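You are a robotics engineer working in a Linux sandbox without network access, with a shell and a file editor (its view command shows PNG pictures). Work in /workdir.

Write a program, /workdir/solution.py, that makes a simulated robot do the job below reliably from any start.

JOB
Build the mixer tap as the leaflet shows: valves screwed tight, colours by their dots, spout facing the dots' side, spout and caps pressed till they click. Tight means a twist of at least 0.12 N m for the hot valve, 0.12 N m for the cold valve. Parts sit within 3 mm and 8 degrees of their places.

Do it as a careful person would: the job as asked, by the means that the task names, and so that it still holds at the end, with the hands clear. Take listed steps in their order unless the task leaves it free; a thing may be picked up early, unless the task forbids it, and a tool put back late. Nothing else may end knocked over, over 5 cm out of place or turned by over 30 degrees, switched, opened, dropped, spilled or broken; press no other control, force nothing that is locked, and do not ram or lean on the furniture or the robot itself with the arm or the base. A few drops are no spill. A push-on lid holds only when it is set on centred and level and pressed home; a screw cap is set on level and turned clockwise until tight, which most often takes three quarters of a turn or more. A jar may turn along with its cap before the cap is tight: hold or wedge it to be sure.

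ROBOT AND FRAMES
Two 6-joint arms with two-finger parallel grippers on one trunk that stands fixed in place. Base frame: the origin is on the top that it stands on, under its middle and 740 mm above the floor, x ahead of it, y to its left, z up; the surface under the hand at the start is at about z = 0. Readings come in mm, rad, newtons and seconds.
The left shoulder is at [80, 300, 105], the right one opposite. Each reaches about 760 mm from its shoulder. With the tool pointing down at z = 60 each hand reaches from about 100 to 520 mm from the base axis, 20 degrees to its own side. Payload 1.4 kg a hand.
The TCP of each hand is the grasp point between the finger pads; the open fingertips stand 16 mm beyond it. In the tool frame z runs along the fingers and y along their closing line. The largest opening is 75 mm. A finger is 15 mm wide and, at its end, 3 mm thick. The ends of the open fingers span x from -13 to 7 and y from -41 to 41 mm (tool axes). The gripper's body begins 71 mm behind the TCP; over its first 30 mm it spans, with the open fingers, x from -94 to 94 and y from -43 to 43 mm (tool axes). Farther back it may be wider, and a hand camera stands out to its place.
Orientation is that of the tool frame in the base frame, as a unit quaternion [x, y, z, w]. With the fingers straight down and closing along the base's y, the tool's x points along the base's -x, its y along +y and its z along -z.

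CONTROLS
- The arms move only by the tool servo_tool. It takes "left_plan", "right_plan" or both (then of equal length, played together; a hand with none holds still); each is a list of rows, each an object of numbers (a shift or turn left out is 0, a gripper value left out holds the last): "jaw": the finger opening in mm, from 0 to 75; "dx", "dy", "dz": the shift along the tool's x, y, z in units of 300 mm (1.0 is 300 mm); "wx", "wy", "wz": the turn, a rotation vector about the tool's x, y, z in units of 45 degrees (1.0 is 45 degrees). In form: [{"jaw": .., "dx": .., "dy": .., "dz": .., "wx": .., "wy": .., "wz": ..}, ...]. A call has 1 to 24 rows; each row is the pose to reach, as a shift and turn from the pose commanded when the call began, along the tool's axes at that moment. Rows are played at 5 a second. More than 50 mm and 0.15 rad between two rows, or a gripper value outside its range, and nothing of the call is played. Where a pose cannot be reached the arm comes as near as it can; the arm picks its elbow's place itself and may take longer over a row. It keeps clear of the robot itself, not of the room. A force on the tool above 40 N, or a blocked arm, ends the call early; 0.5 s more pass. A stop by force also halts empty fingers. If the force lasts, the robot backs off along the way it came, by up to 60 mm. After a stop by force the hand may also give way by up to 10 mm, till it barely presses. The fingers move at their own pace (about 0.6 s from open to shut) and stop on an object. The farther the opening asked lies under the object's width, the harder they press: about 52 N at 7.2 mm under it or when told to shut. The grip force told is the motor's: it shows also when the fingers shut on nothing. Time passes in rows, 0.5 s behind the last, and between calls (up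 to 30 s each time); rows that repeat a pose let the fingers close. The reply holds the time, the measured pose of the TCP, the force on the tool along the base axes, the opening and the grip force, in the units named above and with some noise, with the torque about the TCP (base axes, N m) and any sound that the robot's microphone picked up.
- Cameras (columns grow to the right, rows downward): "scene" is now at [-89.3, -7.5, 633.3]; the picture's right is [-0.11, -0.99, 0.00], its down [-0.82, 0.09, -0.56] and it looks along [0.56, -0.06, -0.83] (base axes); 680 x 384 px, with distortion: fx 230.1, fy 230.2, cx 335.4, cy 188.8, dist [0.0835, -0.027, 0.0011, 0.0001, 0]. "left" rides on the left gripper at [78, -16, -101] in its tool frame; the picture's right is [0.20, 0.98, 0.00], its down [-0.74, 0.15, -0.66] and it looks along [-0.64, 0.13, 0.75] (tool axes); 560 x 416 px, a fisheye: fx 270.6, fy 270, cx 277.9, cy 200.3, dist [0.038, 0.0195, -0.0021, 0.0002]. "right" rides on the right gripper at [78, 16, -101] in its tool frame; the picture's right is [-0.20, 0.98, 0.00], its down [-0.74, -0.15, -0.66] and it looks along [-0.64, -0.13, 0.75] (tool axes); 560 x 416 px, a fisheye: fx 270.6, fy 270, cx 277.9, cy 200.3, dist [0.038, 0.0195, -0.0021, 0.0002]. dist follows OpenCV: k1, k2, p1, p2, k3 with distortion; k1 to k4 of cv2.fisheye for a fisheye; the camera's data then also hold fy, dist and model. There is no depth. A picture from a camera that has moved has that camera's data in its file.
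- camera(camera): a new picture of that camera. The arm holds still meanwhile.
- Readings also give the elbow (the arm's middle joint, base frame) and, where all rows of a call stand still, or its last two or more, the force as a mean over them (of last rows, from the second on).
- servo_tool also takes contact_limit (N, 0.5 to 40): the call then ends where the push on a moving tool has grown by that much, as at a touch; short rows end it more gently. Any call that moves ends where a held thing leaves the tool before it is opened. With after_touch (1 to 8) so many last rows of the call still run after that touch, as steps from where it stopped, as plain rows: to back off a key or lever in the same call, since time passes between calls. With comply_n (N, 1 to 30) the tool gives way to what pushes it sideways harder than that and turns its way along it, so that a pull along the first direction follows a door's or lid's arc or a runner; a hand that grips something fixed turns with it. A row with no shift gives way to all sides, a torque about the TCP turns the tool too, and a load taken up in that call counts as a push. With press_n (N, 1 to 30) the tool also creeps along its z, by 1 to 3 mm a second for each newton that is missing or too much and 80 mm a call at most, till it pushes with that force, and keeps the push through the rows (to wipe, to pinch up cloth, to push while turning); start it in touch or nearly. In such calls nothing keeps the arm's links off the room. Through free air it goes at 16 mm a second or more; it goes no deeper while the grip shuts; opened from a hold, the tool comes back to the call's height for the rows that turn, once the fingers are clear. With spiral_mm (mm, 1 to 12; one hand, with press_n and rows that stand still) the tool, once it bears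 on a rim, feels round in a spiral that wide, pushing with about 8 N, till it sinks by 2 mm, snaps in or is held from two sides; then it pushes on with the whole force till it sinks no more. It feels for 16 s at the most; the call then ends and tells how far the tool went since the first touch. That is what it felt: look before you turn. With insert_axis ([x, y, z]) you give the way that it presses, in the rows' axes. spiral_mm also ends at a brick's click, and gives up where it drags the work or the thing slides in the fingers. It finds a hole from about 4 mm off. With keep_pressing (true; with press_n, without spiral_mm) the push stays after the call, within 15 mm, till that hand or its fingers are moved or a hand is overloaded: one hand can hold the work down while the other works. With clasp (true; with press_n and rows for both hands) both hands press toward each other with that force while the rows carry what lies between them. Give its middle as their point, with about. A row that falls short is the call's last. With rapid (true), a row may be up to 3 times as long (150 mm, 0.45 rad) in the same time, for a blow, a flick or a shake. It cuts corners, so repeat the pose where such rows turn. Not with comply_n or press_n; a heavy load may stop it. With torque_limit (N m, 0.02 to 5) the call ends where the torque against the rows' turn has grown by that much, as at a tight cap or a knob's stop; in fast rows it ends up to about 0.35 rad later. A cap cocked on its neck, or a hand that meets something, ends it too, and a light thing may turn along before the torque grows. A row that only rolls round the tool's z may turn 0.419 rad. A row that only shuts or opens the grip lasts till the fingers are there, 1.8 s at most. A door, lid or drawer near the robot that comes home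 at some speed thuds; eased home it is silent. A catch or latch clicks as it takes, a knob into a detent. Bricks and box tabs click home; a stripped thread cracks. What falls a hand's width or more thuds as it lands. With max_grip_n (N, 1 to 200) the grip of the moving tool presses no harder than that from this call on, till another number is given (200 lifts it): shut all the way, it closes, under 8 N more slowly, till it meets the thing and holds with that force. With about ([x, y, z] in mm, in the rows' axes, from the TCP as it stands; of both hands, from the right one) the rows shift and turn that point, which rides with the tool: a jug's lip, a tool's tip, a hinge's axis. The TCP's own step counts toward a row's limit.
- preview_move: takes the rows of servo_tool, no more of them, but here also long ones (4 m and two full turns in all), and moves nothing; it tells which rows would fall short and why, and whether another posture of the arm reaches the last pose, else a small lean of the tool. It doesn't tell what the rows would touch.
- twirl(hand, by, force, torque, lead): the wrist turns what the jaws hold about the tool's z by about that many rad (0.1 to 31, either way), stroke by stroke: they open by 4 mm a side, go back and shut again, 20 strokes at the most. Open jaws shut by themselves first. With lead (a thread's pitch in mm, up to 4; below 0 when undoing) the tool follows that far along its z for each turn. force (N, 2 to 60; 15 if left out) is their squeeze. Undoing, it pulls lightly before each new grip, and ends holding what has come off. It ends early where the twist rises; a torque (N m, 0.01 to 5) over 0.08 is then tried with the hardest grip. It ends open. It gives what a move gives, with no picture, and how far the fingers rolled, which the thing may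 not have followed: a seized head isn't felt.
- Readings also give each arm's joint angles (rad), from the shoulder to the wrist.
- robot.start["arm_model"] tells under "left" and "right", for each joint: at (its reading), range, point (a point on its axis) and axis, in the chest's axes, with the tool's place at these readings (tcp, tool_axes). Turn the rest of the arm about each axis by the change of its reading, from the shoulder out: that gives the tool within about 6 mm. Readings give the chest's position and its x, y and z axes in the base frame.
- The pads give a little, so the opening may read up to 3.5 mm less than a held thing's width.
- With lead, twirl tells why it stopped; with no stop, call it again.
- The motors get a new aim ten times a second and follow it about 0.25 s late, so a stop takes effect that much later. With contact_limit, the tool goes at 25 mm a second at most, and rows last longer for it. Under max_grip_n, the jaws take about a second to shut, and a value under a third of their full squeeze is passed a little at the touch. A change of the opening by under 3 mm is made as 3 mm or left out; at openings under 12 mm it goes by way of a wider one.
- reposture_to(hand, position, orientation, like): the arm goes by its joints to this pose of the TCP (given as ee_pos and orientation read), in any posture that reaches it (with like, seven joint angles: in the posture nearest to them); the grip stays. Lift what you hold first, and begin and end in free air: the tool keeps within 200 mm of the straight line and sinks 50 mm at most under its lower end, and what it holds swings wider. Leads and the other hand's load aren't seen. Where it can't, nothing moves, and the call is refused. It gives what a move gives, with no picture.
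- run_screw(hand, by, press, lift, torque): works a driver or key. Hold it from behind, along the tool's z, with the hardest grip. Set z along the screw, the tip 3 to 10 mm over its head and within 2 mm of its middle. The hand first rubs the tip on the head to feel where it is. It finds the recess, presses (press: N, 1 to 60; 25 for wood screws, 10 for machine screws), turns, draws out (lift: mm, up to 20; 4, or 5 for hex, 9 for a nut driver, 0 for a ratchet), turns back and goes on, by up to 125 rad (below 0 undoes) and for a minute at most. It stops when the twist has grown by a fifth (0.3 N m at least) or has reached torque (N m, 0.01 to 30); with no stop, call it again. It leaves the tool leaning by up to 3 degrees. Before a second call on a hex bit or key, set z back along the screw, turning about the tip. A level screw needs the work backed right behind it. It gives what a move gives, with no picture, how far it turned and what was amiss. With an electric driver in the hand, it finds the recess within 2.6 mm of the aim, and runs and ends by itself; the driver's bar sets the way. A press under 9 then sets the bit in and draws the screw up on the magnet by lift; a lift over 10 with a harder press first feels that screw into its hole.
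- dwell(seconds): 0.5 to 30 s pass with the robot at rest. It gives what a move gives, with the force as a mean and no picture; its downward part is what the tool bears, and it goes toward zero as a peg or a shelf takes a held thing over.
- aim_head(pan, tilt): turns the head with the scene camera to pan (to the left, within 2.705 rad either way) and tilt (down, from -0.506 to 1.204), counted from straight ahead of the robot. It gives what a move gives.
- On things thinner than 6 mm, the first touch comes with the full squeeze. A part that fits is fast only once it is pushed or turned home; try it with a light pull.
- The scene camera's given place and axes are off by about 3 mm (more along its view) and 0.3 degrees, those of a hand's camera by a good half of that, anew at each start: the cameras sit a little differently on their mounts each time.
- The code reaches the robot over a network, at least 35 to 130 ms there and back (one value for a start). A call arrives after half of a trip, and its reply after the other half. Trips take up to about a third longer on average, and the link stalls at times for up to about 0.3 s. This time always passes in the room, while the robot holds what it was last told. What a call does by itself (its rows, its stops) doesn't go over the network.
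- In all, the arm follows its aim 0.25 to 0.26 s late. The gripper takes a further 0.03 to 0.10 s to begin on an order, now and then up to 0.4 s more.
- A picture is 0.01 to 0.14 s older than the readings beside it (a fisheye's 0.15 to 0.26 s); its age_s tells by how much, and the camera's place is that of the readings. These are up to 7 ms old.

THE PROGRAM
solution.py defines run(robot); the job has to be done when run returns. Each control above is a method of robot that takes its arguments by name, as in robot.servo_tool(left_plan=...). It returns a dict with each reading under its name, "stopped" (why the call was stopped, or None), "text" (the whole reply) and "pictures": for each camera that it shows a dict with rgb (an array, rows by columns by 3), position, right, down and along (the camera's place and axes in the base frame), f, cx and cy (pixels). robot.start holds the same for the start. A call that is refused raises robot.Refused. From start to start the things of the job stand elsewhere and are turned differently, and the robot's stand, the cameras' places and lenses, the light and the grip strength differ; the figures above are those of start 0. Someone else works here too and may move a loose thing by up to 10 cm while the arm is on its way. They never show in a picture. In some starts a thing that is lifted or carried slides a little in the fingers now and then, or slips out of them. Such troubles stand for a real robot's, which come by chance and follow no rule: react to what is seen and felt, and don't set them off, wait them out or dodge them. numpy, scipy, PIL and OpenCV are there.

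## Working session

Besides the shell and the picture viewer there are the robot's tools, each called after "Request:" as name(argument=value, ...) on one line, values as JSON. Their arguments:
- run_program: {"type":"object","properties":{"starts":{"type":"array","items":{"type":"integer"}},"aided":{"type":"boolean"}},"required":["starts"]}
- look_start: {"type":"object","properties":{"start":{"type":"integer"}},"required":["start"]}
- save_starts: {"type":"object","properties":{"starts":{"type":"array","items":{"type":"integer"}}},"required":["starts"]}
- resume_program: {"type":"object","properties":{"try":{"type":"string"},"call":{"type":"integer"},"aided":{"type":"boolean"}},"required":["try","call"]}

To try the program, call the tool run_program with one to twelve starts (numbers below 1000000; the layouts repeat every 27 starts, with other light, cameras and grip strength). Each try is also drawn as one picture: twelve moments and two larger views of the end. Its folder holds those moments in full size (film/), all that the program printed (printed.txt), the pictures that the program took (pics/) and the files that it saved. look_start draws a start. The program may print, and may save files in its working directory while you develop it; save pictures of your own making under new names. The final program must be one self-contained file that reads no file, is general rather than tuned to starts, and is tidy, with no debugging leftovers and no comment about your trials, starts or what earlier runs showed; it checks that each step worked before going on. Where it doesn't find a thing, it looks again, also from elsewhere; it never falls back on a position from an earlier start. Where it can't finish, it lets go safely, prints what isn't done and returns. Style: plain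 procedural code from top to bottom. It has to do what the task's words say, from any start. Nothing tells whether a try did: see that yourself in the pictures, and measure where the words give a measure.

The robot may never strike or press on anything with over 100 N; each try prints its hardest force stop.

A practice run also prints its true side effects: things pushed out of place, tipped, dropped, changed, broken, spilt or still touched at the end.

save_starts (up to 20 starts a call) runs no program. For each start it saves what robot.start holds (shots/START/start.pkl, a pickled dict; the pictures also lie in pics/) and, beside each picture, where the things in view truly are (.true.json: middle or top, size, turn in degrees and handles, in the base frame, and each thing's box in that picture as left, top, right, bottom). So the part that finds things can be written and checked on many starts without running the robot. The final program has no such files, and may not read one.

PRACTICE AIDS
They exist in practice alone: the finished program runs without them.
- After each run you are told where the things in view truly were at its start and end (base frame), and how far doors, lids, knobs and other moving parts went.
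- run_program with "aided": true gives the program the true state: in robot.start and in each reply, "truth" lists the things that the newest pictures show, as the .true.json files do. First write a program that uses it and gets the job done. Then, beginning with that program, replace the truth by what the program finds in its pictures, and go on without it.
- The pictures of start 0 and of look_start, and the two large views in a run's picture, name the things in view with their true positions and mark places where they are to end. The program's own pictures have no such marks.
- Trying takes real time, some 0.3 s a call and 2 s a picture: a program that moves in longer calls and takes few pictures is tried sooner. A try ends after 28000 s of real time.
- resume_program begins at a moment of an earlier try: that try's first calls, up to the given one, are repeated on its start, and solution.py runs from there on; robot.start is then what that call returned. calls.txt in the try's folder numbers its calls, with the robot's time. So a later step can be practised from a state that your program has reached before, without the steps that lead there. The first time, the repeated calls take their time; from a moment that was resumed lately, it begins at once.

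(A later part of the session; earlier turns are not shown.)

```bash
cd /workdir; cat src/j_find.py src/h_survey.py; cat stress.py sp2.py
```

```text
# ------------------------------------------------------------------ finding the loose parts

CLOSE = 310.0
VALVE_SECTION = np.array([(1, 8.75), (10, 8.75), (20, 12.5), (34, 10.7), (46, 6.5), (52, 3), (58, 3), (64, 3), (69, 3)])


def loose_parts(kind=None, side=None):
    return [part for part in WORLD["parts"] if part["pose"] and not part["seated"]
            and kind in (None, part["kind"]) and (side is None or part["side"] in (None, side))]


def low_parts():
    return [part for part in loose_parts() if not part.get("in_stand")]


def is_known(part):
    return any(part is other for other in WORLD["parts"])


def forget(part):
    WORLD["parts"] = [other for other in WORLD["parts"] if other is not part]


def lying_valve(place):
    """A valve at rest with its middle over a place: on the table, or leaning on a fixture under one end."""
    along, radius = VALVE_SECTION.T
    P = place[0] + (along - 35)[:, None] * place[1][:, 0] + 3 * UP
    low = [shape for shape in table_solids(*WORLD["parts"]) if shape[0][2] < 14]
    z = radius + np.max([(solid_distance(shape, P) < 0) * 2 * shape[0][2] for shape in low], 0)
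    lines = [np.polyfit(along[[i, j]], z[[i, j]], 1) for i in range(3) for j in range(3, len(z))]
    line = max(lines, key=lambda line: np.polyval(line, 26))
    axes = place[1] @ rot(1, np.arccos(np.clip(line[0], -0.7, 0.7)))
    return place[0] + np.polyval(line, 35) * UP - 35 * axes[:, 2], axes


def valve_side(picture, pose):
    """Hot or cold by the colour of a valve's collar; None if neither shows."""
    P = pose[0] + np.vstack([circle(4.8, z, 8) for z in (38, 42, 46)]) @ pose[1].T
    red, blue = (evidence([picture], P, colour).mean() for colour in ("red", "blue"))
    return None if max(red, blue) < -0.55 else "hot" if red > blue else "cold"


def in_view(picture, P, far):
    """Which points the picture shows from no farther than this and not at a flat angle."""
    way = picture["eye"] - P
    seen = usable(picture, project(picture, P)) & (length(way) < far) & (unit(way)[:, 2] > 0.25)
    seen[seen] = ~hidden(picture["eye"], P[seen], table_solids(*low_parts()) + POST + arm_mount(picture["camera"])[:1] + picture["solids"])
    return seen


def well_shown(picture, kind, pose, far):
    P = load_balls(kind, pose)[:, :3]
    return usable(picture, project(picture, P)).mean() > 0.7 and in_view(picture, P, far).mean() > 0.4


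def lowest_point(kind, pose):
    balls = load_balls(kind, pose)
    return min(balls[:, :3] - balls[:, 3:] * UP, key=lambda point: point[2])


def leaning_spouts(eye, flat):
    """Poses of a spout, nearer, farther or propped up, that look from the eye much like this flat one."""
    riser = flat[0] + 50 * flat[1][:, 2]
    poses = [shifted(flat, share * (riser - eye)) for share in (-0.02, 0.025, 0.05)]
    for roll in np.radians([-45, -22, 0, 22, 45]):
        for pitch in np.radians([-20, 0, 20]):
            axes = flat[1] @ rot(1, pitch) @ rot(2, roll)
            pose = riser - 50 * axes[:, 2], axes
            poses.append(shifted(pose, -(eye - riser) / (eye - riser)[2] * lowest_point("spout", pose)[2]))
    return poses


def fallen_guesses(bare, centre, kind):
    """The ways in which a cover, a cap or the spout may have come to rest after a fall."""
    found = []
    if kind == "spout":
        foot, axes = shifted(WORLD["fixtures"]["stand"], HOLE_FLOOR * UP)
        found += [(kind, None, (foot, rot(2, angle) @ axes)) for angle in np.radians(np.arange(-40, 41, 10))]
        for name, way in (("left spout", -1), ("right spout", 1)):
            score, place = locate([bare], name, centre, 300, 3)[0]
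            if score > 0.1:
                found += [(kind, None, pose) for pose in leaning_spouts(bare["eye"], on_side(kind, place[0], yaw_of(place[1]), way))]
    for name in {"cover": ["lying cover", "open cover"], "cap": ["hot cap", "cold cap"]}.get(kind, []):
        side = name.split()[0] if kind == "cap" else None
        for score, (spot, _) in locate([bare], name, centre, 330, 2, count=4):
            poses = [with_middle(kind, spot + MIDDLES[kind], rot(1, np.pi))]
            poses += [on_side(kind, spot, yaw, 1) for yaw in YAWS[::2]] * (name != "open cover")
            found += [(kind, side, pose) for pose in poses] * (score > 0.05)
    return found


def resting_doubt(kind, pose, across, high, tilt):
    """Covariance of the pose of a part at rest. A fallen one may be turned or propped up more than was guessed."""
    if kind == "spout" and not is_upright(pose):
        tilt = 10 if middle(kind, pose)[2] > 16 else tilt
        return doubt(pose, middle(kind, pose), [across + 3, across + 3, high + 3], [tilt, tilt, 5])
    return doubt(pose, middle(kind, pose), [across, across, high], [tilt, tilt, 5 if kind == "valve" or is_upright(pose) else 12])


def guesses(picture):
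    """Kinds, sides and poses of what may be parts in a picture."""
    solids = table_solids(*low_parts(), *(WORLD["fixtures"][name] for name in WORLD["fixtures"] if "wall" in name))
    bare = cover_solids(picture, solids + held_solids() + PLATES + POST[:2], 1.0)
    centre = (picture["eye"] + 130 * picture["axes"][:, 2]) * FLAT
    found = []
    if "block" in WORLD["fixtures"]:
        found += [("valve", None, chain(WORLD["fixtures"]["block"], (np.array([x, 0, HOLE_FLOOR]), np.eye(3)))) for x in BLOCK_HOLES]
    for name in ("hot valve", "cold valve", "handle", "cover", "hot cap", "cold cap"):
        side, kind = name.split() if " " in name else (None, name)
        for score, place in locate([bare], name, centre, 330, 2.5, count=3 if side else 5):
            if score > 0.25 and kind == "valve":
                place = locate([bare], name, place[0], 6, 1, yaw_of(place[1]) + np.radians(np.arange(-12, 13, 2)))[0][1]
                found += [(kind, side, lying_valve((place[0], rot(2, aside) @ place[1]))) for aside in (-0.1, 0, 0.1)]
            elif score > 0.25:
                found.append((kind, side, place))
    for kind in WORLD["fallen"] - {part["kind"] for part in WORLD["parts"] if part["kind"] == "spout" and not (part["pose"] and not part["seated"])}:
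        found += fallen_guesses(bare, centre, kind)
    return [guess for guess in found if well_shown(picture, guess[0], guess[2], 450)]


def looks_like_cover(picture, pose):
    """Whether an upright cover's top shows as a dark hole in a lighter rim, or a fallen one shows whole and bright."""
    if not is_upright(pose):
        whole = usable(picture, project(picture, middle("cover", pose) + circle(19, 0, 12))).all()
        return whole and (pose[1][2, 2] < -0.5 or evidence([picture], middle("cover", pose) + circle(7, 0, 9), "paper").mean() > -0.2)
    hole, rim = (sample(picture["image"], project(picture, pose[0] + circle(r, z, 12) @ pose[1].T)).mean(1) for r, z in ((3.5, 26), (9.5, 25)))
    return np.percentile(rim, 10) > 0.25 + 1.5 * np.percentile(hole, 70)


def recognise(picture):
    """The loose parts whose outlines a picture from a hand shows."""
    others, fits, found = table_solids(*low_parts()) + held_solids(), [], []
    for kind, side, pose in guesses(picture):
        fallen = kind == "spout" or kind != "valve" and not is_upright(pose)
        fit = seek_outline(picture, kind, side, pose, resting_doubt(kind, pose, 4, 1, 1), others, 12 if fallen else 6, 2)
        if kind == "valve":
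            side = valve_side(picture, fit["pose"])
        if (fit["share"] > max(LEAST_SHARE[kind], 0.45 * fallen) and fit["support"] > (70 if kind == "spout" else 22)
                and (kind != "valve" or side) and (kind != "cover" or looks_like_cover(picture, fit["pose"]))):
            rank = fit["merit"] + {"spout": 200 - 0.5 * min(middle(kind, pose)[2], 30), "valve": 30, "cover": 20}.get(kind, 0)
            fits.append((rank - 5 * fallen, kind, side, fit["pose"]))
    for _, kind, side, pose in sorted(fits, key=lambda row: -row[0]):
        centre = middle(kind, pose)
        if all(solid_distance(shape, centre) > 6 and not kind == part["kind"] == "spout"
               for part in found for shape in moved(SOLIDS[part["kind"]], part["pose"])):
            found.append(dict(kind=kind, side=side, pose=pose, seated=False, range=length(centre - picture["eye"])))
    return found


def nearest_turn(kind, pose, like):
    """Of the poses in which a part looks the same, the one turned most like another."""
    axes = pose[1] @ rot(2, SYMMETRY[kind])
    return pose[0], axes[np.argmax((axes * like[1]).sum((1, 2)))]


def note_parts(picture):
    """Brings what is known of the loose parts up to date."""
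    shown = []
    for new in recognise(picture):
        centre = middle(new["kind"], new["pose"])
        same = [part for part in loose_parts(new["kind"], new["side"])
                if part["kind"] == "spout" or length(middle(part["kind"], part["pose"]) - centre) < 25]
        if not same:
            WORLD["parts"].append(new)
        elif new["range"] < max(same[0]["range"], 230):
            same[0].update(new, pose=nearest_turn(new["kind"], new["pose"], same[0]["pose"]))
        shown.append(same[0] if same else new)
    for part in low_parts():
        P = part["pose"][0] + MIDDLES[part["kind"]][2] * part["pose"][1][:, 2] + circle(5, 0, 6)
        if not any(part is other for other in shown) and in_view(picture, P, 400).all() and evidence([picture], P, "table").mean() > 0.6:
            forget(part)
    corners = (WORLD["unseen"][:, None] + circle(30, 8, 4)).reshape(-1, 3)
    WORLD["unseen"] = WORLD["unseen"][~in_view(picture, corners, 360).reshape(-1, 4).all(1)]


def note_fixtures(picture):
    """Looks for the valve block till it has been measured once, and measures it and the spout's stand better."""
    fixtures, doubts = WORLD["fixtures"], WORLD["doubts"]
    if "block" not in doubts:
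        find_fixture(without([picture], "board", "stand", "leaflet"), "block", YAWS[:7:6], 0.6)
    for name, pose in [(name, fixtures[name]) for name in ("block", "stand") if name in fixtures]:
        cov = doubts.get(name, doubt(pose, pose[0], [7, 7, 0.01], [0.01, 0.01, 1.5]))
        if length(pose[0] - picture["eye"]) < 520 and in_view(picture, pose[0] + circle(26, 30, 8), 520).mean() > 0.5:
            blur = doubt(pose, picture["eye"], 1.5, 0.4)
            better = refine(picture, name, None, pose, cov, blur, table_solids(pose) + held_solids(), 16)
            if better:
                fixtures[name], doubts[name] = better["pose"], better["cov"]
    for part in loose_parts("spout"):
        if part.get("in_stand"):
            part["pose"] = shifted(fixtures["stand"], HOLE_FLOOR * UP)


def take_note(picture):
    note_fixtures(picture)
    note_parts(picture)
    return picture


def look_at(target, near, far, *without):
    """A picture of a point from whichever free hand gets a view of it, or None."""
    for hand in sorted(SIDE, key=lambda hand: length(target - arm_foot(hand))):
        if ARM[hand]["calibrated"] and not ARM[hand]["held"] and park(OTHER[hand]):
            q, score = view_options(hand, target, near, far, *without)
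            if any(travel(hand, q[k], 75) for k in np.argsort(-score)[:2]):
                return take_note(photograph(hand))
    return None


def inspect(part):
    """Looks at a part from close by, and forgets it if it isn't there."""
    target = middle(part["kind"], part["pose"])
    for near, far in ((150, 240), (200, CLOSE - 10)):
        part["range"] = 999
        look_at(target, near, far, part)
        if part["range"] < CLOSE or not is_known(part):
            return
    forget(part)


def search_again(centre):
    """Counts the whole table as unseen, to be searched outward from a point."""
    cells = WORLD["cells"]
    free = np.min([solid_distance(shape, cells + 10 * UP) for shape in table_solids(*WORLD["parts"]) + POST], 0) > 0
    near = np.min([length(cells - arm_foot(hand)) for hand in SIDE], 0) < 800
    WORLD["unseen"] = cells[free & near][np.argsort(length(cells[free & near] - centre))]
    WORLD["search_centre"] = centre


def count_as_fallen(part, point):
    """Has a part searched for outward from a point, and from now on in all the ways in which it may lie."""
    forget(part)
    WORLD["fallen"].add(part["kind"])
    search_again(point * FLAT)


def find_parts(kind, side, count):
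    """Loose parts of a kind, each seen from close by. Searches the table till there are that many."""
    while True:
        sure = [part for part in loose_parts(kind, side) if part["range"] < CLOSE]
        unsure = [part for part in loose_parts(kind, side) if part["range"] >= CLOSE]
        if len(sure) >= count or not (unsure or len(WORLD["unseen"])):
            return sure
        if unsure:
            inspect(min(unsure, key=lambda part: part["range"]))
        else:
            cell, WORLD["unseen"] = WORLD["unseen"][0], WORLD["unseen"][1:]
            if not look_at(cell, 240, 330):
                WORLD["unseen"] = WORLD["unseen"][length(WORLD["unseen"] - cell) > 75]


def survey_parts():
    """Calibrates both arms on the board, then finds every part. False if neither arm could be calibrated."""
    WORLD["parts"].append(dict(kind="spout", side=None, pose=shifted(WORLD["fixtures"]["stand"], HOLE_FLOOR * UP),
                               seated=False, in_stand=True, range=0))
    pictures = []
    for hand in SIDE:
        park(OTHER[hand])
        pictures += calibrate(hand)
    pictures = [picture for picture in pictures if ARM[picture["camera"]]["calibrated"]]
    search_again(WORLD["board"][0])
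    for note in (place_camera, note_fixtures, note_parts):
        for picture in pictures:
            note(picture)
    if pictures:
        for kind, side in dict.fromkeys((kind, side if kind in ("valve", "cap") else None) for kind, side in STEPS):
            find_parts(kind, side, 2 if kind in ("cover", "handle") else 1)
    WORLD["clutter"] = 26.0
    return bool(pictures)


# ------------------------------------------------------------------ survey of the table

PLATES = [solid(arm_foot(hand), [38, 103, 3]) for hand in SIDE]


def find_fixture(pictures, name, turns, least, extent=340):
    """Looks for a fixture at these turns from the board and within extent of it, and notes it if it shows well enough."""
    yaws = turns + (yaw_of(WORLD["board"][1]) if WORLD["board"] else 0)
    rough = locate(pictures, name, WORLD["board"][0] if WORLD["board"] else MIDDLE, extent, 5, yaws)[0][1]
    score, pose = locate(pictures, name, rough[0], 14, 2, yaw_of(rough[1]) + np.radians(np.arange(-4, 5)))[0]
    if score > least:
        WORLD["fixtures"][name] = pose
    return score > least


def without(pictures, *names):
    solids = [s for name in names if name in WORLD["fixtures"] for s in moved(SOLIDS[name], WORLD["fixtures"][name])]
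    return [cover_solids(picture, solids) for picture in pictures]


def find_station(pictures):
    """Finds the board, the leaflet, the table's edges and the spout's stand. Beyond the table may be walls."""
    pictures, WORLD["board"] = [cover_solids(picture, POST + PLATES) for picture in pictures], None
    if not find_fixture(pictures, "board", np.radians(np.arange(0, 360, 4)), 0.35, 600):
        return False
    board = WORLD["board"] = WORLD["board_guess"] = WORLD["fixtures"]["board"]
    pictures = without(pictures, "board")
    find_fixture(pictures, "leaflet", np.radians(np.arange(-24, 25, 3)), 0.25, 500)
    WORLD["edges"] = [sign * np.array([table_edge(without(pictures, "leaflet"), sign * way) for way in np.eye(3)[:2]])
                      for sign in (-1, 1)]
    (left, front), (right, back) = WORLD["edges"]
    for name, x, y, turned in (("wall", 0, back, 0), ("wall 2", left - 45, 0, 1), ("wall 3", right + 45, 0, -1)):
        WORLD["fixtures"][name] = chain(board, (np.array([x, y, 0]), rot(2, turned * np.pi / 2)))
    cells = WORLD["cells"] = board[0] + patch(np.arange(left + 40, right - 30, 50), np.arange(front + 40, back - 30, 50), 0) @ board[1].T
    WORLD["spots"] = cells[(length(cells - board[0]) < 480) & on_table(cells, 85)]
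    find_fixture(pictures, "stand", YAWS[::6], 0.3)
    find_fixture(without(pictures, "stand"), "block", YAWS[:7:6], 0.45)
    return "stand" in WORLD["fixtures"] and "leaflet" in WORLD["fixtures"]


def survey_station():
    """Looks over the table with the head, and again from other angles if something stays unfound."""
    pictures = []
    for pans, tilt in (((-0.65, 0.0, 0.65), 1.0), ((-1.0, -0.3, 0.3, 1.0), 0.8), ((-0.5, 0.5), 1.2)):
        for pan in pans:
            call("aim_head", pan=pan, tilt=tilt)
            pictures.append(photograph("scene"))
        if find_station(pictures):
            break
    return "stand" in WORLD["fixtures"]


DROPS={}
_follow=follow
def follow(hand,corners,jaw=None):
    held=ARM[hand]['held']
    if held and 'feed' in TRUTH['tag'] and DROPS.get(held['kind']) and length(true_pose(hand,corners[-1])[0]-tool_pose(hand)[0])>90:
        DROPS[held['kind']]-=1; Q=np.vstack([joint_line(a,b) for a,b in zip(corners,corners[1:])]); k=int(len(Q)*DROPS['rng'].uniform(0.1,0.7))
        n=np.cumsum([len(joint_line(a,b)) for a,b in zip(corners,corners[1:])])
        _follow(hand,corners[:1+int((n<k).sum())]+[Q[k]]); log('DROP',held['kind'],held_pose(hand)[0]); set_jaw(hand,min(75,opening(hand)+25)); call('dwell',seconds=1)
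        return False
    return _follow(hand,corners,jaw)
_survey_parts=survey_parts
def survey_parts():
    r=_survey_parts(); DROPS.update(WHAT,rng=np.random.default_rng(int(abs(tool_pose('left')[0][0]+tool_pose('right')[0][1])*100))); return r
WHAT=dict(spout=1)
def run(robot):
    NOW.update(robot.start, robot=robot)
    note_mounts(robot.start)
    for hand in SIDE: raise_arm(hand)
    if not (survey_station() and survey_parts()): return
    for side in ('hot','cold'):
        for kind in ('cover','handle','cap'): WORLD['parts'].append(dict(kind=kind,side=side if kind=='cap' else None,seated=(kind,side),range=0,pose=chain(WORLD['board'],(np.array([SOCKET_X[side],0,SEAT_Z[kind]]),np.eye(3)))))
    print(mount('spout',None))
    for hand in SIDE: set_aside(hand); park(hand)
```

```bash
cd /workdir; cat src/c_plan.py src/d_move.py
```

```text
# ------------------------------------------------------------------ choosing grasps

PAD = np.array([-3.0, 0.0, 7.0])
BACK_OFF = 45.0
YAWS = np.radians(np.arange(-180, 180, 15.0))
# How far a part is lifted when picked, and where its foot hovers before it goes in.
LIFT = {"valve": 32.0, "cover": 20.0, "handle": 20.0, "cap": 20.0, "spout": 30.0}
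ENTRY_Z = {"valve": SOCKET_TOP, "cover": STEM_TOP, "handle": STEM_TOP, "cap": STEM_TOP, "spout": SOCKET_TOP}
HOVER = 7.0
# The hand sinks by this much while it presses the spout home.
SINK = 20.0
PAST = {"valve": 55.0, "cover": 80.0, "handle": 92.0, "cap": 109.8, "spout": 56.0}
LYING = np.radians(8)
# A standing or lying part is dragged with the fingertips set on its top: so far along its axis, and so far above that.
CROWN = {"cover": (26, 0), "handle": (17, 0), "cap": (12.5, 0)}
FLANK = {"valve": (27.5, 11.5), "cover": (9, 18.5), "cap": (6, 9.5), "spout": (75, 9)}
SYMMETRY = {"valve": YAWS, "cover": YAWS, "cap": YAWS, "handle": YAWS[::6], "spout": np.zeros(1)}


def working_hands():
    return [hand for hand in SIDE if ARM[hand]["calibrated"]]


def rate(hand, poses, jaw, solids, load=None, on_table=False, slack=0.02):
    """A score for each tool pose from the room in its joints and around it; far below zero where it won't do.

    A hand that holds its part already makes do with a little less room than was planned for."""
    q, room = joints_for(hand, poses)
    score = np.full(room.shape, -99.0)
    reached = room > 0.012
    for barred in ARM[hand]["barred"]:
        reached &= length((q - barred) * LEVERS) > 45
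    if reached.any():
        gap = clearance(hand, q[reached], jaw, solids, load, slack, on_table).min(1)
        merit = 1.5 * np.sqrt(np.minimum(room[reached], 0.25) / 0.25) + 1.5 * np.sqrt(np.clip(gap / 10, 0, 1))
        score[reached] = np.where(gap > (-1.0 if ARM[hand]["held"] else 1.0), merit - 3, -99)
    return score


def backed(poses, distance):
    return poses[0] - distance * poses[1][..., 2], poses[1]


def some(poses, index):
    return poses[0][index], poses[1][index]


def around(points, axes, floor, pad=PAD, rise=False):
    """Tool poses that have these points between the pads, drawn back or else raised till the fingertips clear the floor."""
    p = points - (axes @ pad[..., None])[..., 0]
    lowest = p[..., 2] + np.minimum(-11 * axes[..., 2, 0], 5 * axes[..., 2, 0]) + 16 * axes[..., 2, 2]
    way = UP if rise else -axes[..., 2] / np.maximum(-axes[..., 2:, 2], 0.3)
    return p + np.maximum(floor - lowest, 0)[..., None] * way, axes


def family(yaws, z, lean, width, jaw, merit, skew=0, roll=0, pad=PAD, bend=0):
    """Grasps that differ in their turn about the part's axis. They bring the point at height z on it to pad.

    On the spout, bend moves them on along its arc."""
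    return np.array([(yaw, *np.radians([lean, skew, roll, bend]), z, width, jaw, merit, *pad) for yaw in yaws])


def rough_valve_grasps():
    """Grasps that serve only to shift a lying valve: skewed ones turn it as the fingers shut, others pinch it lengthwise."""
    across = [family(YAWS, z, sign * lean, width, jaw + abs(skew) / 3, -abs(lean - 100) / 100 - abs(skew) / 30 - cost, skew)
              for z, width, jaw, cost in ((27.5, 24, 42, 0), (27.5, 24, 32, 0.5), (9, 18, 32, 0.6), (9, 18, 25, 0.8), (56, 8, 24, 1))
              for lean in (55, 75, 98, 120, 135, 143) for sign in (-1, 1) for skew in (-45, -25, 0, 25, 45)]
    lengthwise = [family(np.radians(np.arange(0, 360, 3)), z, 90 + lean, z, z + 16, -cost, 0, sign * (90 + roll),
                         (x + out * np.cos(way), sign * z / 2, deep + out * np.sin(way)))
                  for z, out, cost in ((46, 5.5, 0.7), (34, 7.5, 1.0)) for sign in (-1, 1)
                  for x, deep, way, lean, roll in ((5, 11, 0, 0, 12), (4.5, 15.5, 0.8, 8, 8), (4.5, 15.5, 0.8, 16, 0),
                                                   (4.5, 15.5, 0.8, 0, 16), (4.5, 15.5, 0.8, 16, 16), (0, 16, 1.57, 12, 0))]
    return across + lengthwise


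def grasp_families(kind):
    leans = (-25, -15, 0, 10, 20, 30, 38, 44, 47, 50, 53)
    if kind == "valve":
        return [family(YAWS, 27.5, lean, 24, jaw, -min(abs(lean), 60) / 100 - cost) for jaw, cost in ((42, 0), (33, 0.5))
                for lean in (*range(-75, -50, 3), *range(-45, 61, 15), *range(66, 80, 3))]
    if kind == "handle":
        return [family(YAWS[first::6], 8.5, lean, width, jaw, -abs(lean - 20) / 50 - cost)
                for first, width, jaw, cost in ((0, 57, 75, 0), (3, 30, 48, 1.2)) for lean in leans]
    if kind == "spout":
        riser = [family([yaw], z, lean, 18, jaw, -z / 80 - abs(abs(lean) - 60) / 60 - cost) for jaw, cost in ((44, 0), (32, 0.8))
                 for z in (48, 65, 85) for yaw in YAWS for lean in (-90, -75, -60, -45, 30, 45, 60, 75, 90)]
        return riser + [family([yaw], ARC_CENTRE[2], lean, 18, 38, -3 - bend / 200 - abs(abs(lean) - 90) / 90, bend=bend)
                        for bend in (0, 55, 90, 130, 175) for yaw in YAWS[::2] for lean in (-130, -110, -90, -70, -50, 50, 70, 90, 110, 130)]
    z, width = (6, 37) if kind == "cover" else (4, 19)
    return [family(YAWS, z + high, lean, width, width + spare, -min(abs(lean - 20), 45) / 50 - high / 8 - (spare < 18) / 2)
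            for lean in (*leans, 130, 138) for spare in (18, 10) for high in (0, 8 if kind == "cover" else 3)]


def picks(hand, part, pose, solids, rough=False):
    """The best way to take the part at this pose, for each family of grasps that has one."""
    kind, upright = part["kind"], is_upright(pose)
    rough = rough and kind == "valve" and not upright
    families = rough_valve_grasps() if rough else grasp_families(kind)
    member, table = np.repeat(np.arange(len(families)), [len(rows) for rows in families]), np.vstack(families)
    yaw, lean, skew, roll, bend, z, width, jaw, merit = table[:, :9].T
    local = ARC_CENTRE + np.einsum("nij,nj->ni", rot(0, bend), z[:, None] * UP - ARC_CENTRE)
    points, gripped = pose[0] + local @ pose[1].T, rot(2, skew) @ pose[1]
    axes = gripped @ rot(0, bend) @ tool_axes(yaw, lean) @ rot(2, roll)
    tools = around(points, axes, pose[0][2] + (22 if kind == "valve" else 2.5) if upright else 2.0, table[:, 9:], kind != "valve")
    askew = np.abs(axes[:, 2, 1]) * (roll == 0)
    score = np.where((axes[:, 2, 2] < 0.02) & (askew < (0.55 if rough else 0.3)), merit - 2 * askew, -99)
    lift, back = LIFT[kind] if upright else 18.0, 30.0 if rough else BACK_OFF
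    score[joints_for(hand, shifted(tools, lift * UP))[1] < 0.012] = -99
    solids = solids + moved(SOLIDS[kind], pose)
    for size in set(jaw):
        for distance, share in ((0, 0.6), (back, 0.2), (18, 0.2), (9, 0), (0.7 * back, 0)):
            k = np.nonzero((score > -50) & (jaw == size))[0]
            rating = rate(hand, backed(some(tools, k), distance), size, solids, on_table=True)
            score[k] += np.where(rating < -50, -99, rating * share)
    found = []
    for i in set(member[score > -50]):
        k = np.argmax(np.where(member == i, score, -999))
        spin = rot(2, yaw[k] if kind in ("cover", "cap") else 0)
        in_hand = chain(inverse(some(tools, k)), (points[k] - gripped[k] @ local[k], gripped[k] @ spin))
        found.append(dict(hand=hand, tool=some(tools, k), in_hand=in_hand, width=width[k], jaw=jaw[k],
                          lift=lift, back=back, score=score[k], ease=score[k]))
    return sorted(found, key=lambda pick: -pick["score"])


def rate_places(hand, kind, in_hand, width, poses, rise, solids, on_table=False):
    """Scores for setting a held part down at these poses from the height rise, and for letting go there."""
    tools = chain(poses, inverse(in_hand))
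    score = rate(hand, shifted(tools, rise * UP), width, solids, load_balls(kind, in_hand))
    for way, share in ((tools, 0.7), (backed(tools, 25), 0.1)):
        k = score > -50
        rating = rate(hand, some(way, k), width + 12, solids, on_table=on_table)
        score[k] += np.where(rating < -50, -99, rating * share)
    return score


def best_seat(hand, kind, side, in_hand, width, solids):
    """The best pose for a held part at its place on the board, and its score.

    A valve first rests on top of its thread. The spout may go in at any turn if need be, and be turned afterward."""
    turns = YAWS if kind == "spout" else SYMMETRY[kind]
    seats = chain(WORLD["board"], (np.tile([SOCKET_X[side], 0, SEAT_Z[kind] + 5 * (kind == "valve")], (len(turns), 1)), rot(2, turns)))
    score = rate_places(hand, kind, in_hand, width, seats, ENTRY_Z[kind] + HOVER + 3 - seats[0][0, 2], solids)
    if kind == "spout":
        pressed = rate(hand, shifted(chain(seats, inverse(in_hand)), -SINK * UP), width, solids)
        score += np.where(np.abs(turns) < 0.01, np.maximum(pressed, -3.5) / 2 + 0.4, -3 - np.abs(turns) / 3)
    return score.max(), some(seats, score.argmax())


def direct_plan(part, pose, side):
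    """The best pick, with either hand, from which the part can go straight to its seat."""
    best = None
    for hand in working_hands():
        solids = obstacles(hand, part, other=PARK)
        for pick in picks(hand, part, pose, solids):
            if best and pick["score"] < best["score"]:
                break
            score, seat = best_seat(hand, part["kind"], side, pick["in_hand"], pick["width"], solids)
            if score > -50 and (not best or score + pick["score"] > best["score"]):
                best = dict(pick, score=score + pick["score"], seat=seat)
    return best


def spot_poses(kind, pose):
    """A part, now at rest at this pose, set on every bare spot of the table at every turn."""
    gaps = np.min([solid_distance(shape, WORLD["spots"] + 10 * UP) for shape in table_solids() + POST], 0)
    spots, axes = WORLD["spots"][gaps > 50], pose[1]
    rests = [] if kind == "spout" else [(np.zeros(3), rot(2, yaw_of(axes)))]
    if kind == "valve":
        level = tool_axes(np.arctan2(*axes[1::-1, 2]), 0)[:, 0] * -np.cos(LYING) - UP * np.sin(LYING)
        rests = [(11.7 * UP - 30 * level, turn_onto(axes[:, 2], level) @ axes)]
    elif kind == "spout" or kind in ON_SIDE and not is_upright(pose):
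        rests += [on_side(kind, np.zeros(3), 0, way) for way in (-1, 1)]
    feet, turns = (np.concatenate(values) for values in zip(*[chain((0, rot(2, YAWS)), rest) for rest in rests]))
    poses = (spots[:, None] + feet).reshape(-1, 3), np.tile(turns, (len(spots), 1, 1))
    P = poses[0][:, None] + BALLS[kind][:, :3] @ poses[1].transpose(0, 2, 1)
    return some(poses, (least_gap(P, BALLS[kind][:, 3], table_solids() + POST) > 15) & on_table(P, 40).all(1))


def detour_plan(part, side):
    """A pick and a bare spot of the table from which the part can then go straight to its seat."""
    kind, foot = part["kind"], part["pose"][0]
    poses = spot_poses(kind, part["pose"])
    turned = poses[1]
    handy = {}
    for hand in SIDE:
        lying = turned[:, 2, 2] < 0.5
        heading, lean = np.where(lying[:, None], -turned[:, :, 2], poses[0] - arm_foot(hand)), np.radians(20 + 25 * lying)
        room = joints_for(hand, (poses[0] + 15 * UP, tool_axes(np.arctan2(heading[:, 1], heading[:, 0]), lean)))[1]
        handy[hand] = np.clip(room, 0, 0.25) * 4
    options = []
    for hand in working_hands():
        solids = obstacles(hand, part, other=PARK)
        for pick in picks(hand, part, part["pose"], solids, rough=True)[:6:2]:
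            k = np.nonzero(np.maximum(*handy.values()) > 0.3)[0]
            score = pick["score"] + rate_places(hand, kind, pick["in_hand"], pick["width"], some(poses, k), 30, solids, True)
            score -= length(poses[0][k] - foot) / 600
            options += [(value, i, pick) for value, i in zip(score, k) if value > -50]
    best = None
    for hand in SIDE:
        options.sort(key=lambda option: -option[0] - handy[hand][option[1]] - RANDOM.random())
        for value, i, pick in options[:30]:
            onward = direct_plan(part, some(poses, i), side)
            if onward and (not best or value + onward["score"] > best["score"]):
                best = dict(pick, score=value + onward["score"], spot=some(poses, i))
    return best


def tip_poses(hand, part, point, count):
    """Tool poses that set the shut fingertips down on a point on or beside a part, and their scores."""
    solids, way = obstacles(hand, part, other=PARK), point - arm_foot(hand)
    lean = RANDOM.uniform(0, 1.2, count)
    R = tool_axes(np.arctan2(way[1], way[0]) + RANDOM.normal(0, 0.5, count), lean) @ rot(2, RANDOM.uniform(-2.3, 2.3, count))
    corners = patch([-10, 4], [-1.5, 1.5], 16) @ R.transpose(0, 2, 1)
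    weights = np.exp(-corners[..., 2:] / 1.5)
    tools = point - (corners * weights).sum(1) / weights.sum(1), R
    score = rate(hand, shifted(tools, -2 * UP * (point[2] > 5)), 0, solids, on_table=True) - lean
    for rise, share in ((4, 0), (12, 0), (26, 0.3)):
        k = np.nonzero(score > -50)[0]
        rating = rate(hand, shifted(some(tools, k), rise * UP), 0, solids + moved(SOLIDS[part["kind"]], part["pose"]))
        score[k] += np.where(rating < -50, -99, rating * share)
    best = np.argsort(-score - RANDOM.random(count))[:min(25, (score > -50).sum())]
    return some(tools, best), score[best]


def drag_shifts(part):
    """Shifts along which a part can slide over the table, and how much handier each would leave it."""
    balls, shifts = load_balls(part["kind"], part["pose"]), np.vstack([circle(r, 0, 24) for r in (20, 45, 80, 120)])
    P = balls[:, :3] + np.linspace(0, 1, 13)[:, None, None, None] * shifts[:, None]
    solids = table_solids(part) + POST + arm_mount("left") + arm_mount("right")
    gap = (np.min([solid_distance(shape, P) for shape in solids], 0) - balls[:, 3]).min(2)
    out = np.min([length(P.mean(2) - arm_foot(hand)) for hand in working_hands()], 0)
    handy = np.minimum(gap, 45) / 20 - np.maximum(out - 430, 0) / 60
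    free = (gap >= np.minimum(gap[0] - 0.5, 8)).all(0) & on_table(P[-1].mean(1), 70)
    return shifts[free], (handy[-1] - handy[0])[free]


def drag_plan(part, count=4000):
    """A way to set the fingertips on top of a part and draw it to where it is easier to take."""
    tops = CROWN if is_upright(part["pose"]) else FLANK if abs(part["pose"][1][2, 2]) < 0.5 else {}
    if part["kind"] not in tops:
        return None
    (shifts, gains), (along, above), best = drag_shifts(part), tops[part["kind"]], None
    for hand in working_hands() if len(shifts) else ():
        solids = obstacles(hand, part, other=PARK)
        tools, scores = tip_poses(hand, part, part["pose"][0] + along * part["pose"][1][:, 2] + above * UP, count)
        for p, R, score in zip(*tools, scores):
            ends = [rate(hand, (p + t * shifts, np.tile(R, (len(shifts), 1, 1))), 0, solids, slack=0.08) for t in (0.25, 0.5, 0.75, 1)]
            value = score + 2 * gains + 0.3 * np.min(ends, 0)
            k = value.argmax()
            if value[k] > (best["score"] if best else -20):
                way = np.linspace(0, 1, int(length(shifts[k]) / 24) + 2)[:, None] * shifts[k]
                best = dict(hand=hand, tool=(p, R), way=way, end=shifted(part["pose"], shifts[k]), score=value[k], gain=gains[k])
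    return best if best and best["gain"] > 0.3 or count > 50000 else drag_plan(part, 5 * count) or best


def swing_plan(part):
    """A way to set the fingertips beside the stem of a lying valve and sweep it round till it is easier to take."""
    if part["kind"] != "valve" or is_upright(part["pose"]):
        return None
    (foot, axes), best = part["pose"], None
    pivot, along = (foot + 22 * axes[:, 2]) * FLAT, unit(axes[:, 2] * FLAT)

    def ease(pose):
        return max([pick["score"] for hand in working_hands()
                    for pick in picks(hand, part, pose, obstacles(hand, part, other=PARK), True)], default=-6)

    now = ease(part["pose"])
    for angle in np.radians([-25, 25, -50, 50, -75, 75, -100, 100]):
        angles = angle * np.linspace(0, 1, 6)
        poses = swung(part["pose"], pivot, angles)
        balls = np.array([load_balls("valve", pose) for pose in zip(*poses)])
        gap = (np.min([solid_distance(shape, balls[..., :3]) for shape in table_solids(part)], 0) - balls[..., 3]).min(1)
        gain = ease(some(poses, -1)) - now if gap.min() > min(gap[0], 0) - 3 else 0
        behind = -np.sign(angle) * np.cross(UP, along)
        way = np.vstack([39 * along + 14 * behind, rot(2, angles[1:]) @ (39 * along + 7 * behind)])
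        for hand in working_hands() if gain > 0.3 else ():
            (p, R), score = tip_poses(hand, part, pivot + way[0] + 1.5 * UP, 8000)
            for shift in way - way[0] if len(score) else ():
                score += 0.1 * rate(hand, (p + shift, R), 0, obstacles(hand, part, other=PARK), on_table=True)
            value = score + 2 * gain - abs(angle) / 2
            if len(score) and score.max() > -8 and (not best or value.max() > best["score"]):
                best = dict(hand=hand, tool=some((p, R), score.argmax()), way=way - way[0], end=some(poses, -1), score=value.max(), gain=gain)
    return best

# ------------------------------------------------------------------ moving

PARK = np.array([0.0, -0.2, 0.8, 0.0, np.pi / 2, 0.0])


def call(name, **arguments):
    try:
        reply = getattr(NOW["robot"], name)(**arguments)
    except NOW["robot"].Refused as refusal:
        reply = dict(stopped="refused", text=str(refusal))
    NOW.update(reply)
    NOW["clicked"] = NOW.get("clicked") or "snap" in reply["text"] or "click" in reply["text"]
    return reply


def send(hand, readings, jaw=None, fresh=False, **options):
    """Plays poses given as the motors would read them. True if no row was stopped or fell short.

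    In free air a fresh start from the measured pose takes out the droop; in touch the command is followed on.
    The fingers move only once they are clear of where they began."""
    arm, start = ARM[hand], read_pose(hand)
    if fresh or arm["aim"] is None:
        arm["aim"] = start
    for first in range(0, len(readings), 24):
        rows = []
        for k, pose in enumerate(readings[first:first + 24], first):
            shift, R = chain(inverse(arm["aim"]), pose)
            values = np.r_[shift / 300, turn_vector(R) / (np.pi / 4)]
            rows.append(dict(zip(("dx", "dy", "dz", "wx", "wy", "wz"), values.tolist())))
            if jaw is not None and (length(pose[0] - start[0]) > 70 or k > len(readings) - 4):
                rows[-1]["jaw"] = float(np.clip(jaw, 0, 75))
        reply = call("servo_tool", **{hand + "_plan": rows}, **options)
        if reply["stopped"] or "out of reach" in reply["text"] or "leant on" in reply["text"]:
            arm["aim"] = None
            return False
        arm["aim"] = pose
    return True


def as_read(hand, pose):
    return forward(hand, joints_for(hand, pose)[0])[0]


def between(a, b, step, hold):
    """Poses on the straight way from a to b, with b repeated."""
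    vector = turn_vector(a[1].T @ b[1])
    count = int(max(length(b[0] - a[0]) / step, length(vector) / 0.1)) + 1
    shares = np.r_[np.arange(1, count + 1) / count, np.ones(hold)]
    return [(a[0] + t * (b[0] - a[0]), a[1] @ turn(t * vector)) for t in shares]


def slide(hand, pose, step=12.0, fresh=False):
    """Takes the real tool to a pose in a straight line."""
    start = read_pose(hand) if fresh or ARM[hand]["aim"] is None else ARM[hand]["aim"]
    return send(hand, between(start, as_read(hand, pose), step, 2), fresh=fresh)


def nudge(hand, shift, step=4.0):
    """Shifts the commanded pose, whatever the tool bears on."""
    start = ARM[hand]["aim"] or read_pose(hand)
    return send(hand, between(start, shifted(start, shift), step, 1))


def bear_down(hand, force, shift):
    """Keeps up a downward push while the tool slowly makes this shift."""
    start = ARM[hand]["aim"] or read_pose(hand)
    rows = [shifted(start, share * shift) for share in np.arange(1, 9) / 8]
    return send(hand, rows, press_n=force, insert_axis=(read_pose(hand)[1].T @ -UP).tolist())


def settle(hand, pose, within=0.5):
    """Moves to a near pose in free air, and again while the soft joints leave the tool off it."""
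    for _ in range(3):
        if not slide(hand, pose, fresh=True):
            return False
        if length(tool_pose(hand)[0] - pose[0]) < within:
            break
    return True


def follow(hand, corners, jaw=None):
    readings = []
    for a, b in zip(corners, corners[1:]):
        for count in range(1, 400):
            P, R = forward(hand, a + np.linspace(0, 1, count + 1)[:, None] * (b - a))[0]
            if length(np.diff(P, axis=0)).max() < 32 and length(turn_vector(R[:-1].transpose(0, 2, 1) @ R[1:])).max() < 0.11:
                break
        readings += list(zip(P[1:], R[1:])) + [(P[-1], R[-1])]
    return send(hand, readings + readings[-1:], jaw, fresh=True)


def back_out(hand, load):
    """Shifts a hand that is in a tight place in the direction that gives it the most room."""
    tool, solids = tool_pose(hand), obstacles(hand)
    now = clearance(hand, joints(hand), opening(hand), solids, load, 0.02)[0]
    shifts = np.linspace(6, 48, 8)[:, None, None] * unit(RANDOM.normal(0.5 * UP, 1, (300, 3)))
    q, room = joints_for(hand, (tool[0] + shifts.reshape(-1, 3), np.tile(tool[1], (shifts.size // 3, 1, 1))))
    gaps = clearance(hand, q, opening(hand), solids, load, 0.02).reshape(8, -1, 2)
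    good = (gaps > np.minimum(now - 1.5, 3)).all((0, 2)) & (room.reshape(8, -1) > 0.01).all(0) & (gaps[-1, :, 1] > now[1] + 3)
    if now.min() < 15 and good.any():
        slide(hand, shifted(tool, shifts[-1, np.where(good, gaps[-1].min(1), -99).argmax()]), step=8, fresh=True)


def travel(hand, goal, jaw=None):
    """Takes the arm to these joint readings by a way that is clear of everything. False if it didn't get there."""
    arm = ARM[hand]
    held = arm["held"]
    load = held and load_balls(held["kind"], held["in_hand"])
    margin, slack = (20, 0.02) if arm["calibrated"] else (35, 0.08)
    for share in (1.8, 1, 0.9, 0.5):
        path = plan_path(hand, joints(hand), goal, max(jaw or 0, opening(hand)), obstacles(hand), load, margin * share, slack)
        if not path and share == 1:
            back_out(hand, load)
        if path and follow(hand, path, jaw):
            return True
        if path and "out of reach" not in NOW["text"]:
            return False
        if path:
            gaps = [length((joint_line(a, b) - joints(hand)) * LEVERS).min() for a, b in zip(path, path[1:])]
            follow(hand, [joints(hand), path[np.argmin(gaps)]])
    arm["barred"].append(goal)
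    return False


def reach(hand, pose, jaw=None):
    q, room = joints_for(hand, pose)
    if room <= 0:
        ARM[hand]["barred"].append(q)
    return room > 0 and travel(hand, q, jaw)


def set_jaw(hand, jaw, force=200):
    call("servo_tool", **{hand + "_plan": [{"jaw": float(np.clip(jaw, 0, 75))}] * 3}, max_grip_n=force)
    return opening(hand)


def is_parked(hand):
    return length((joints(hand) - PARK) * LEVERS) < 40


def park(hand):
    return is_parked(hand) or travel(hand, PARK)


def raise_arm(hand):
    """Stands the arm upright over its foot. It keeps within the room it takes up at the start, so this needs no map."""
    start = joints(hand)
    lifted = np.r_[start[0], PARK[1:3], start[3:]]
    follow(hand, [start, lifted, np.r_[start[0], PARK[1:]], PARK])
```

```bash
cd /workdir; cat fl.sh; cat summ.py | head -60; ./fl.sh 053_start8 85 240 170 | head -120
```

```text
#!/bin/sh
# fl.sh run from to
awk -v a=$2 -v b=$3 '$1>=a && $1<=b' runs/$1/log.txt | grep -v "measure_held pic -> True\|  grip " | sed 's/cross_check pic \[[^]]*\] t[0-9]* ->/cc/; s/  */ /g' | cut -c1-${4:-150}
import sys,glob,re
fz=0
for d in sorted(sum([glob.glob('/workdir/runs/'+a+'*') for a in sys.argv[1:]],[]),key=lambda d:(d.split('/')[-1][:3],int(d.split('start')[1]))):
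    try: L=open(d+'/log.txt').read().split('\n')
    except Exception: print(d,'no log'); continue
    out=[]; cur=None; head=[]
    for l in L:
        t=l[5:].strip(); n=l[:4].strip()
        if t.startswith('mount ->'): cur.append('' if 'True' in t else 'FAILED'); continue
        if t.startswith('mount '): cur=[n+':'+'-'.join(w[:2] for w in t.split()[1:])]; out.append(cur); continue
        c=cur if cur is not None else head
        if t.startswith('calibrate') and 'False' in t: c.append('NOCAL')
        elif t.startswith('survey') and 'False' in t: c.append('NOSURVEY')
        elif t.startswith('plan_for'): c.append('NOPLAN' if 'None]' in t.split('->')[1][-8:] else t.split('plan ')[1][0].upper()+('~' if 'spot' in t else ''))
        elif t.startswith('STOP'): c.append('' if 'torque' in t or 'it sank' in t else 'reach@'+n if 'out of reach' in t else 'STOP@%s(%s)'%(n,re.sub(r'.*hand\): ','',t)[:22]))
        elif t.startswith('SOUND'): c.append(t[13:])
        elif t.startswith('PRESS'): c.append('p'+t.split()[1])
        elif t.startswith('look_at'): c.append('o' if 'pic' in t else 'x')
        elif t.startswith('lower') and 'False' in t: c.append('held@'+n if ' 6 [' in t or l.startswith('    ') and 0 else '')
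        elif t.startswith('nudge_up'): c.append('miss@'+n)
        elif t.startswith('board None'): c.append('b?')
        elif t.startswith('measure_held') and 'False' in t: c.append('h?')
        elif t.startswith('off_seat'): v=t.split('->')[1].strip(' []').split(','); c.append('z'+v[0][:4]+('/%.0f'%(57.3*float(v[1])) if len(v)>1 and ('handle' in t or 'spout' in t) else ''))
        elif t.startswith('square_up') and '->' not in t: cur=[n+':sq-'+t.split()[1][:2]]; out.append(cur)
        elif t.startswith('square_up'): pass
        elif t.startswith('observe'): c.append(('h?' if ' own ' in t else 'c?') if '-> None' in t else '')
        elif t.startswith('push'): fz=max(globals().get('fz',0),float(t.split('F [')[1].split(']')[0].split()[2]))
        elif t.startswith('press_home'): c.append('F%d'%fz if '->' in t else ''); fz=0
        elif t.startswith('face_front'): c.append('true'+t.split(' y')[-1][:7].strip("']") if '->' in t else '')
        elif t.startswith('watch'): c.append('w' if '-> True' in t else 'nw')
        elif re.search(r'-> (False|None)',t) and not t.startswith(('set_aside','inspect','drag','put_in_place')): c.append(t.split()[0]+'!'+n)
        elif t.startswith(('drag','press_again','take_again')) and '->' not in t: c.append(t.split()[0]+'@'+n)
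        elif 'Error' in l: c.append(l[:100])
        elif t.startswith('cpu'): head.append('calls %s cpu %d'%(n,float(t.split()[1])))
    f=lambda c:re.sub(r'\b([ox])( \1)+\b',lambda m:m[1]+str(len(m[0])//2+1),' '.join(w for w in c if w))
    print(d.split('/')[-1],f(head),'|',' | '.join(f(c) for c in out))
 86 look_at [ 749.2 -277. 12.8] 150 240 cover [ 749.2 -276.8 -0.2] t1 -> None 
 89 look_at [ 749.2 -277. 12.8] 200 300.00 cover [ 749.2 -276.8 -0.2] t1 -> pic 
 89 inspect -> None 
 89 survey_parts -> True 
 89 parts [' spout [ 632.2 -275.2 7. ] t0', 'cold valve [299.8 -24.7 7. ] t0', ' cover [192.6 -59.1 -0.4] t0', ' handle [ 337.8 -361.8 -0. ] t0', 'cold cap [140.8 -77.7 0
 89 mount spout None
 89 plan_for [ spout [ 632.2 -275.2 7. ] t0] None -> [ spout [ 632.2 -275.2 7. ] t0, plan right w18 j44 s-2.1 tool [ 626.7 -270. 90.9] lean 75] 
 89 pick_up spout [ 632.2 -275.2 7. ] t0 plan right w18 j44 s-2.1 tool [ 626.7 -270. 90.9] lean 75
 92 refit pic spout [ 632.2 -275.2 7. ] t0 -> True 
 98 lower right [ 627.3 -271.5 91.8] t105 6 [-0.7 0.7 0.3] 8 -> True at [ 627.4 -271.1 91.6] F [-2.2 -0.7 -0.6] w 44.0
 102 measure_held -> True shift [-0.1 0.1 0.4] turn [0.1 0. 0.1]
 102 pick_up -> True 
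 102 put_in_place right None False
 102 feed right [ 0. 0. 43.] t0
 103 DROP spout [ 478.5 -223.4 87.2]
 105 feed -> False 
 106 put_in_place -> None 
 109 look_at [ 478.2 -230.8 0. ] 240 330 -> pic 
 109 plan_for [ spout [ 608.3 -269.2 34.5] t101] None -> [ spout [ 608.3 -269.2 34.5] t101, plan right w18 j38 s-8.1 tool [ 514.8 -373.6 19.1] lean 10] 
 109 pick_up spout [ 608.3 -269.2 34.5] t101 plan right w18 j38 s-8.1 tool [ 514.8 -373.6 19.1] lean 10
 112 refit pic spout [ 608.3 -269.2 34.5] t101 -> True 
 120 lower right [ 514.7 -371.3 22.4] t169 6 [-0.1 -0.1 1. ] 8 -> True at [ 514.6 -372.1 21.4] F [-2.3 -0.1 0.2] w 38.5
 124 measure_held -> True shift [ 3.3 -1.7 0.5] turn [-0.6 -1. -1.3]
 124 pick_up -> True 
 124 put_in_place right None False
 124 feed right [ 0. 0. 43.] t0
 129 observe own -> sd 2.3 b? foot [ 0.3 -7.4 68. ] t2.0 y-92.9 [-46.4 -5.2 149. ] y-93 t2
 131 watch -> True eye [-161. 52. 277.]
 132 observe oth -> sd 1.0 b0.4 foot [ 1.3 -7.5 67.3] t2.2 y-92.9 [-46.4 -5.2 149. ] y-93 t2
 134 watch -> True eye [-242. -134. 114.]
 135 observe oth -> sd 0.6 b0.5 foot [ 0.4 -7.2 68.8] t2.2 y-92.9 [-46.4 -5.2 149. ] y-93 t2
 139 observe own -> sd 0.7 b? foot [ 0.8 0.2 67.9] t0.2 y-90.1 [-44.9 -2.4 149. ] y-90 t1
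 140 observe oth -> sd 0.7 b0.5 foot [ 0.6 0.4 68.3] t0.2 y-90.0 [-44.9 -2.4 149. ] y-90 t1
 147 lower right [ 366.8 -236.4 198.3] t89 -> True at [ 366.4 -236.4 198. ] F [ 3. -0.1 -0.4] w 19.6
 152 lower right [ 366.8 -236.4 183.3] t89 3 -> True at [ 367.4 -236. 183.2] F [-0.1 -0.1 -0.6] w 19.6
 154 observe own -> sd 1.8 b2.5 foot [ 0.6 -1.7 44.5] t0.7 y-90.5 [-44.9 -2.4 126. ] y-91 t0
 155 observe oth -> sd 0.7 b0.5 foot [ 0.7 -0.5 45. ] t0.5 y-89.9 [-44.9 -2.4 126. ] y-91 t0
 155 feed -> True 
 160 put_in_place -> None 
 160 turn_by spout [ 384.5 -240. 43. ] t0 [ 384.5 -240. 47. ] t0 1.57
 160 take_again spout [ 384.5 -240. 43. ] t0 [ 384.5 -240. 47. ] t0 1.57
 170 lower left [ 319.1 -169.2 154.2] t94 6 [-0.3 1. 0.1] 8 -> True at [ 318.7 -169.2 154.6] F [-1.1 2.3 -0.4] w 38.0
 173 take_again -> None 
 173 turn_by -> 0.00 
 173 turn_by spout [ 384.5 -240. 43. ] t0 [ 384.5 -240. 47. ] t0 1.57
 173 take_again spout [ 384.5 -240. 43. ] t0 [ 384.5 -240. 47. ] t0 1.57
 184 lower right [ 315.1 -175.5 158.5] t134 6 [-0.7 0.2 0.7] 8 -> True at [ 314.8 -175.7 158.1] F [0.5 1.2 0.9] w 37.6
 187 take_again -> None 
 187 turn_by -> 0.00 
 187 turn_by spout [ 384.5 -240. 43. ] t0 [ 384.5 -240. 47. ] t0 1.57
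 187 take_again spout [ 384.5 -240. 43. ] t0 [ 384.5 -240. 47. ] t0 1.57
 199 lower left [ 318.9 -169.3 153.9] t94 6 [-0.3 1. 0.1] 8 -> True at [ 318.9 -169. 154.2] F [-1. 2.2 -0.4] w 38.0
 202 take_again -> None 
 202 turn_by -> 0.00 
 202 turn_by spout [ 384.5 -240. 43. ] t0 [ 384.5 -240. 47. ] t0 1.57
 202 take_again spout [ 384.5 -240. 43. ] t0 [ 384.5 -240. 47. ] t0 1.57
 209 lower left [ 319.3 -169.2 154.6] t94 6 [-0.3 1. 0.1] 8 -> True at [ 319.2 -169.3 154.9] F [-0.7 2.5 -0.8] w 38.0
 212 take_again -> None 
 212 turn_by -> 0.00 
 212 turn_by spout [ 384.5 -240. 43. ] t0 [ 384.5 -240. 47. ] t0 1.57
 212 take_again spout [ 384.5 -240. 43. ] t0 [ 384.5 -240. 47. ] t0 1.57
 223 lower right [ 315.6 -175.5 158.8] t134 6 [-0.7 0.2 0.7] 8 -> True at [ 315.8 -176.1 159.3] F [0.1 0.8 0.5] w 38.0
 226 take_again -> None 
 226 turn_by -> 0.00 
 226 turn_by spout [ 384.5 -240. 43. ] t0 [ 384.5 -240. 47. ] t0 1.57
 226 take_again spout [ 384.5 -240. 43. ] t0 [ 384.5 -240. 47. ] t0 1.57
 234 lower right [ 314.8 -174. 158.8] t134 6 [-0.7 0.2 0.7] 8 -> True at [ 314.9 -173.4 158.5] F [-0.3 -0.8 0. ] w 38.0
 237 take_again -> None 
 237 turn_by -> 0.00 
 237 mount -> False 
 239 cpu 85.117130585
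```

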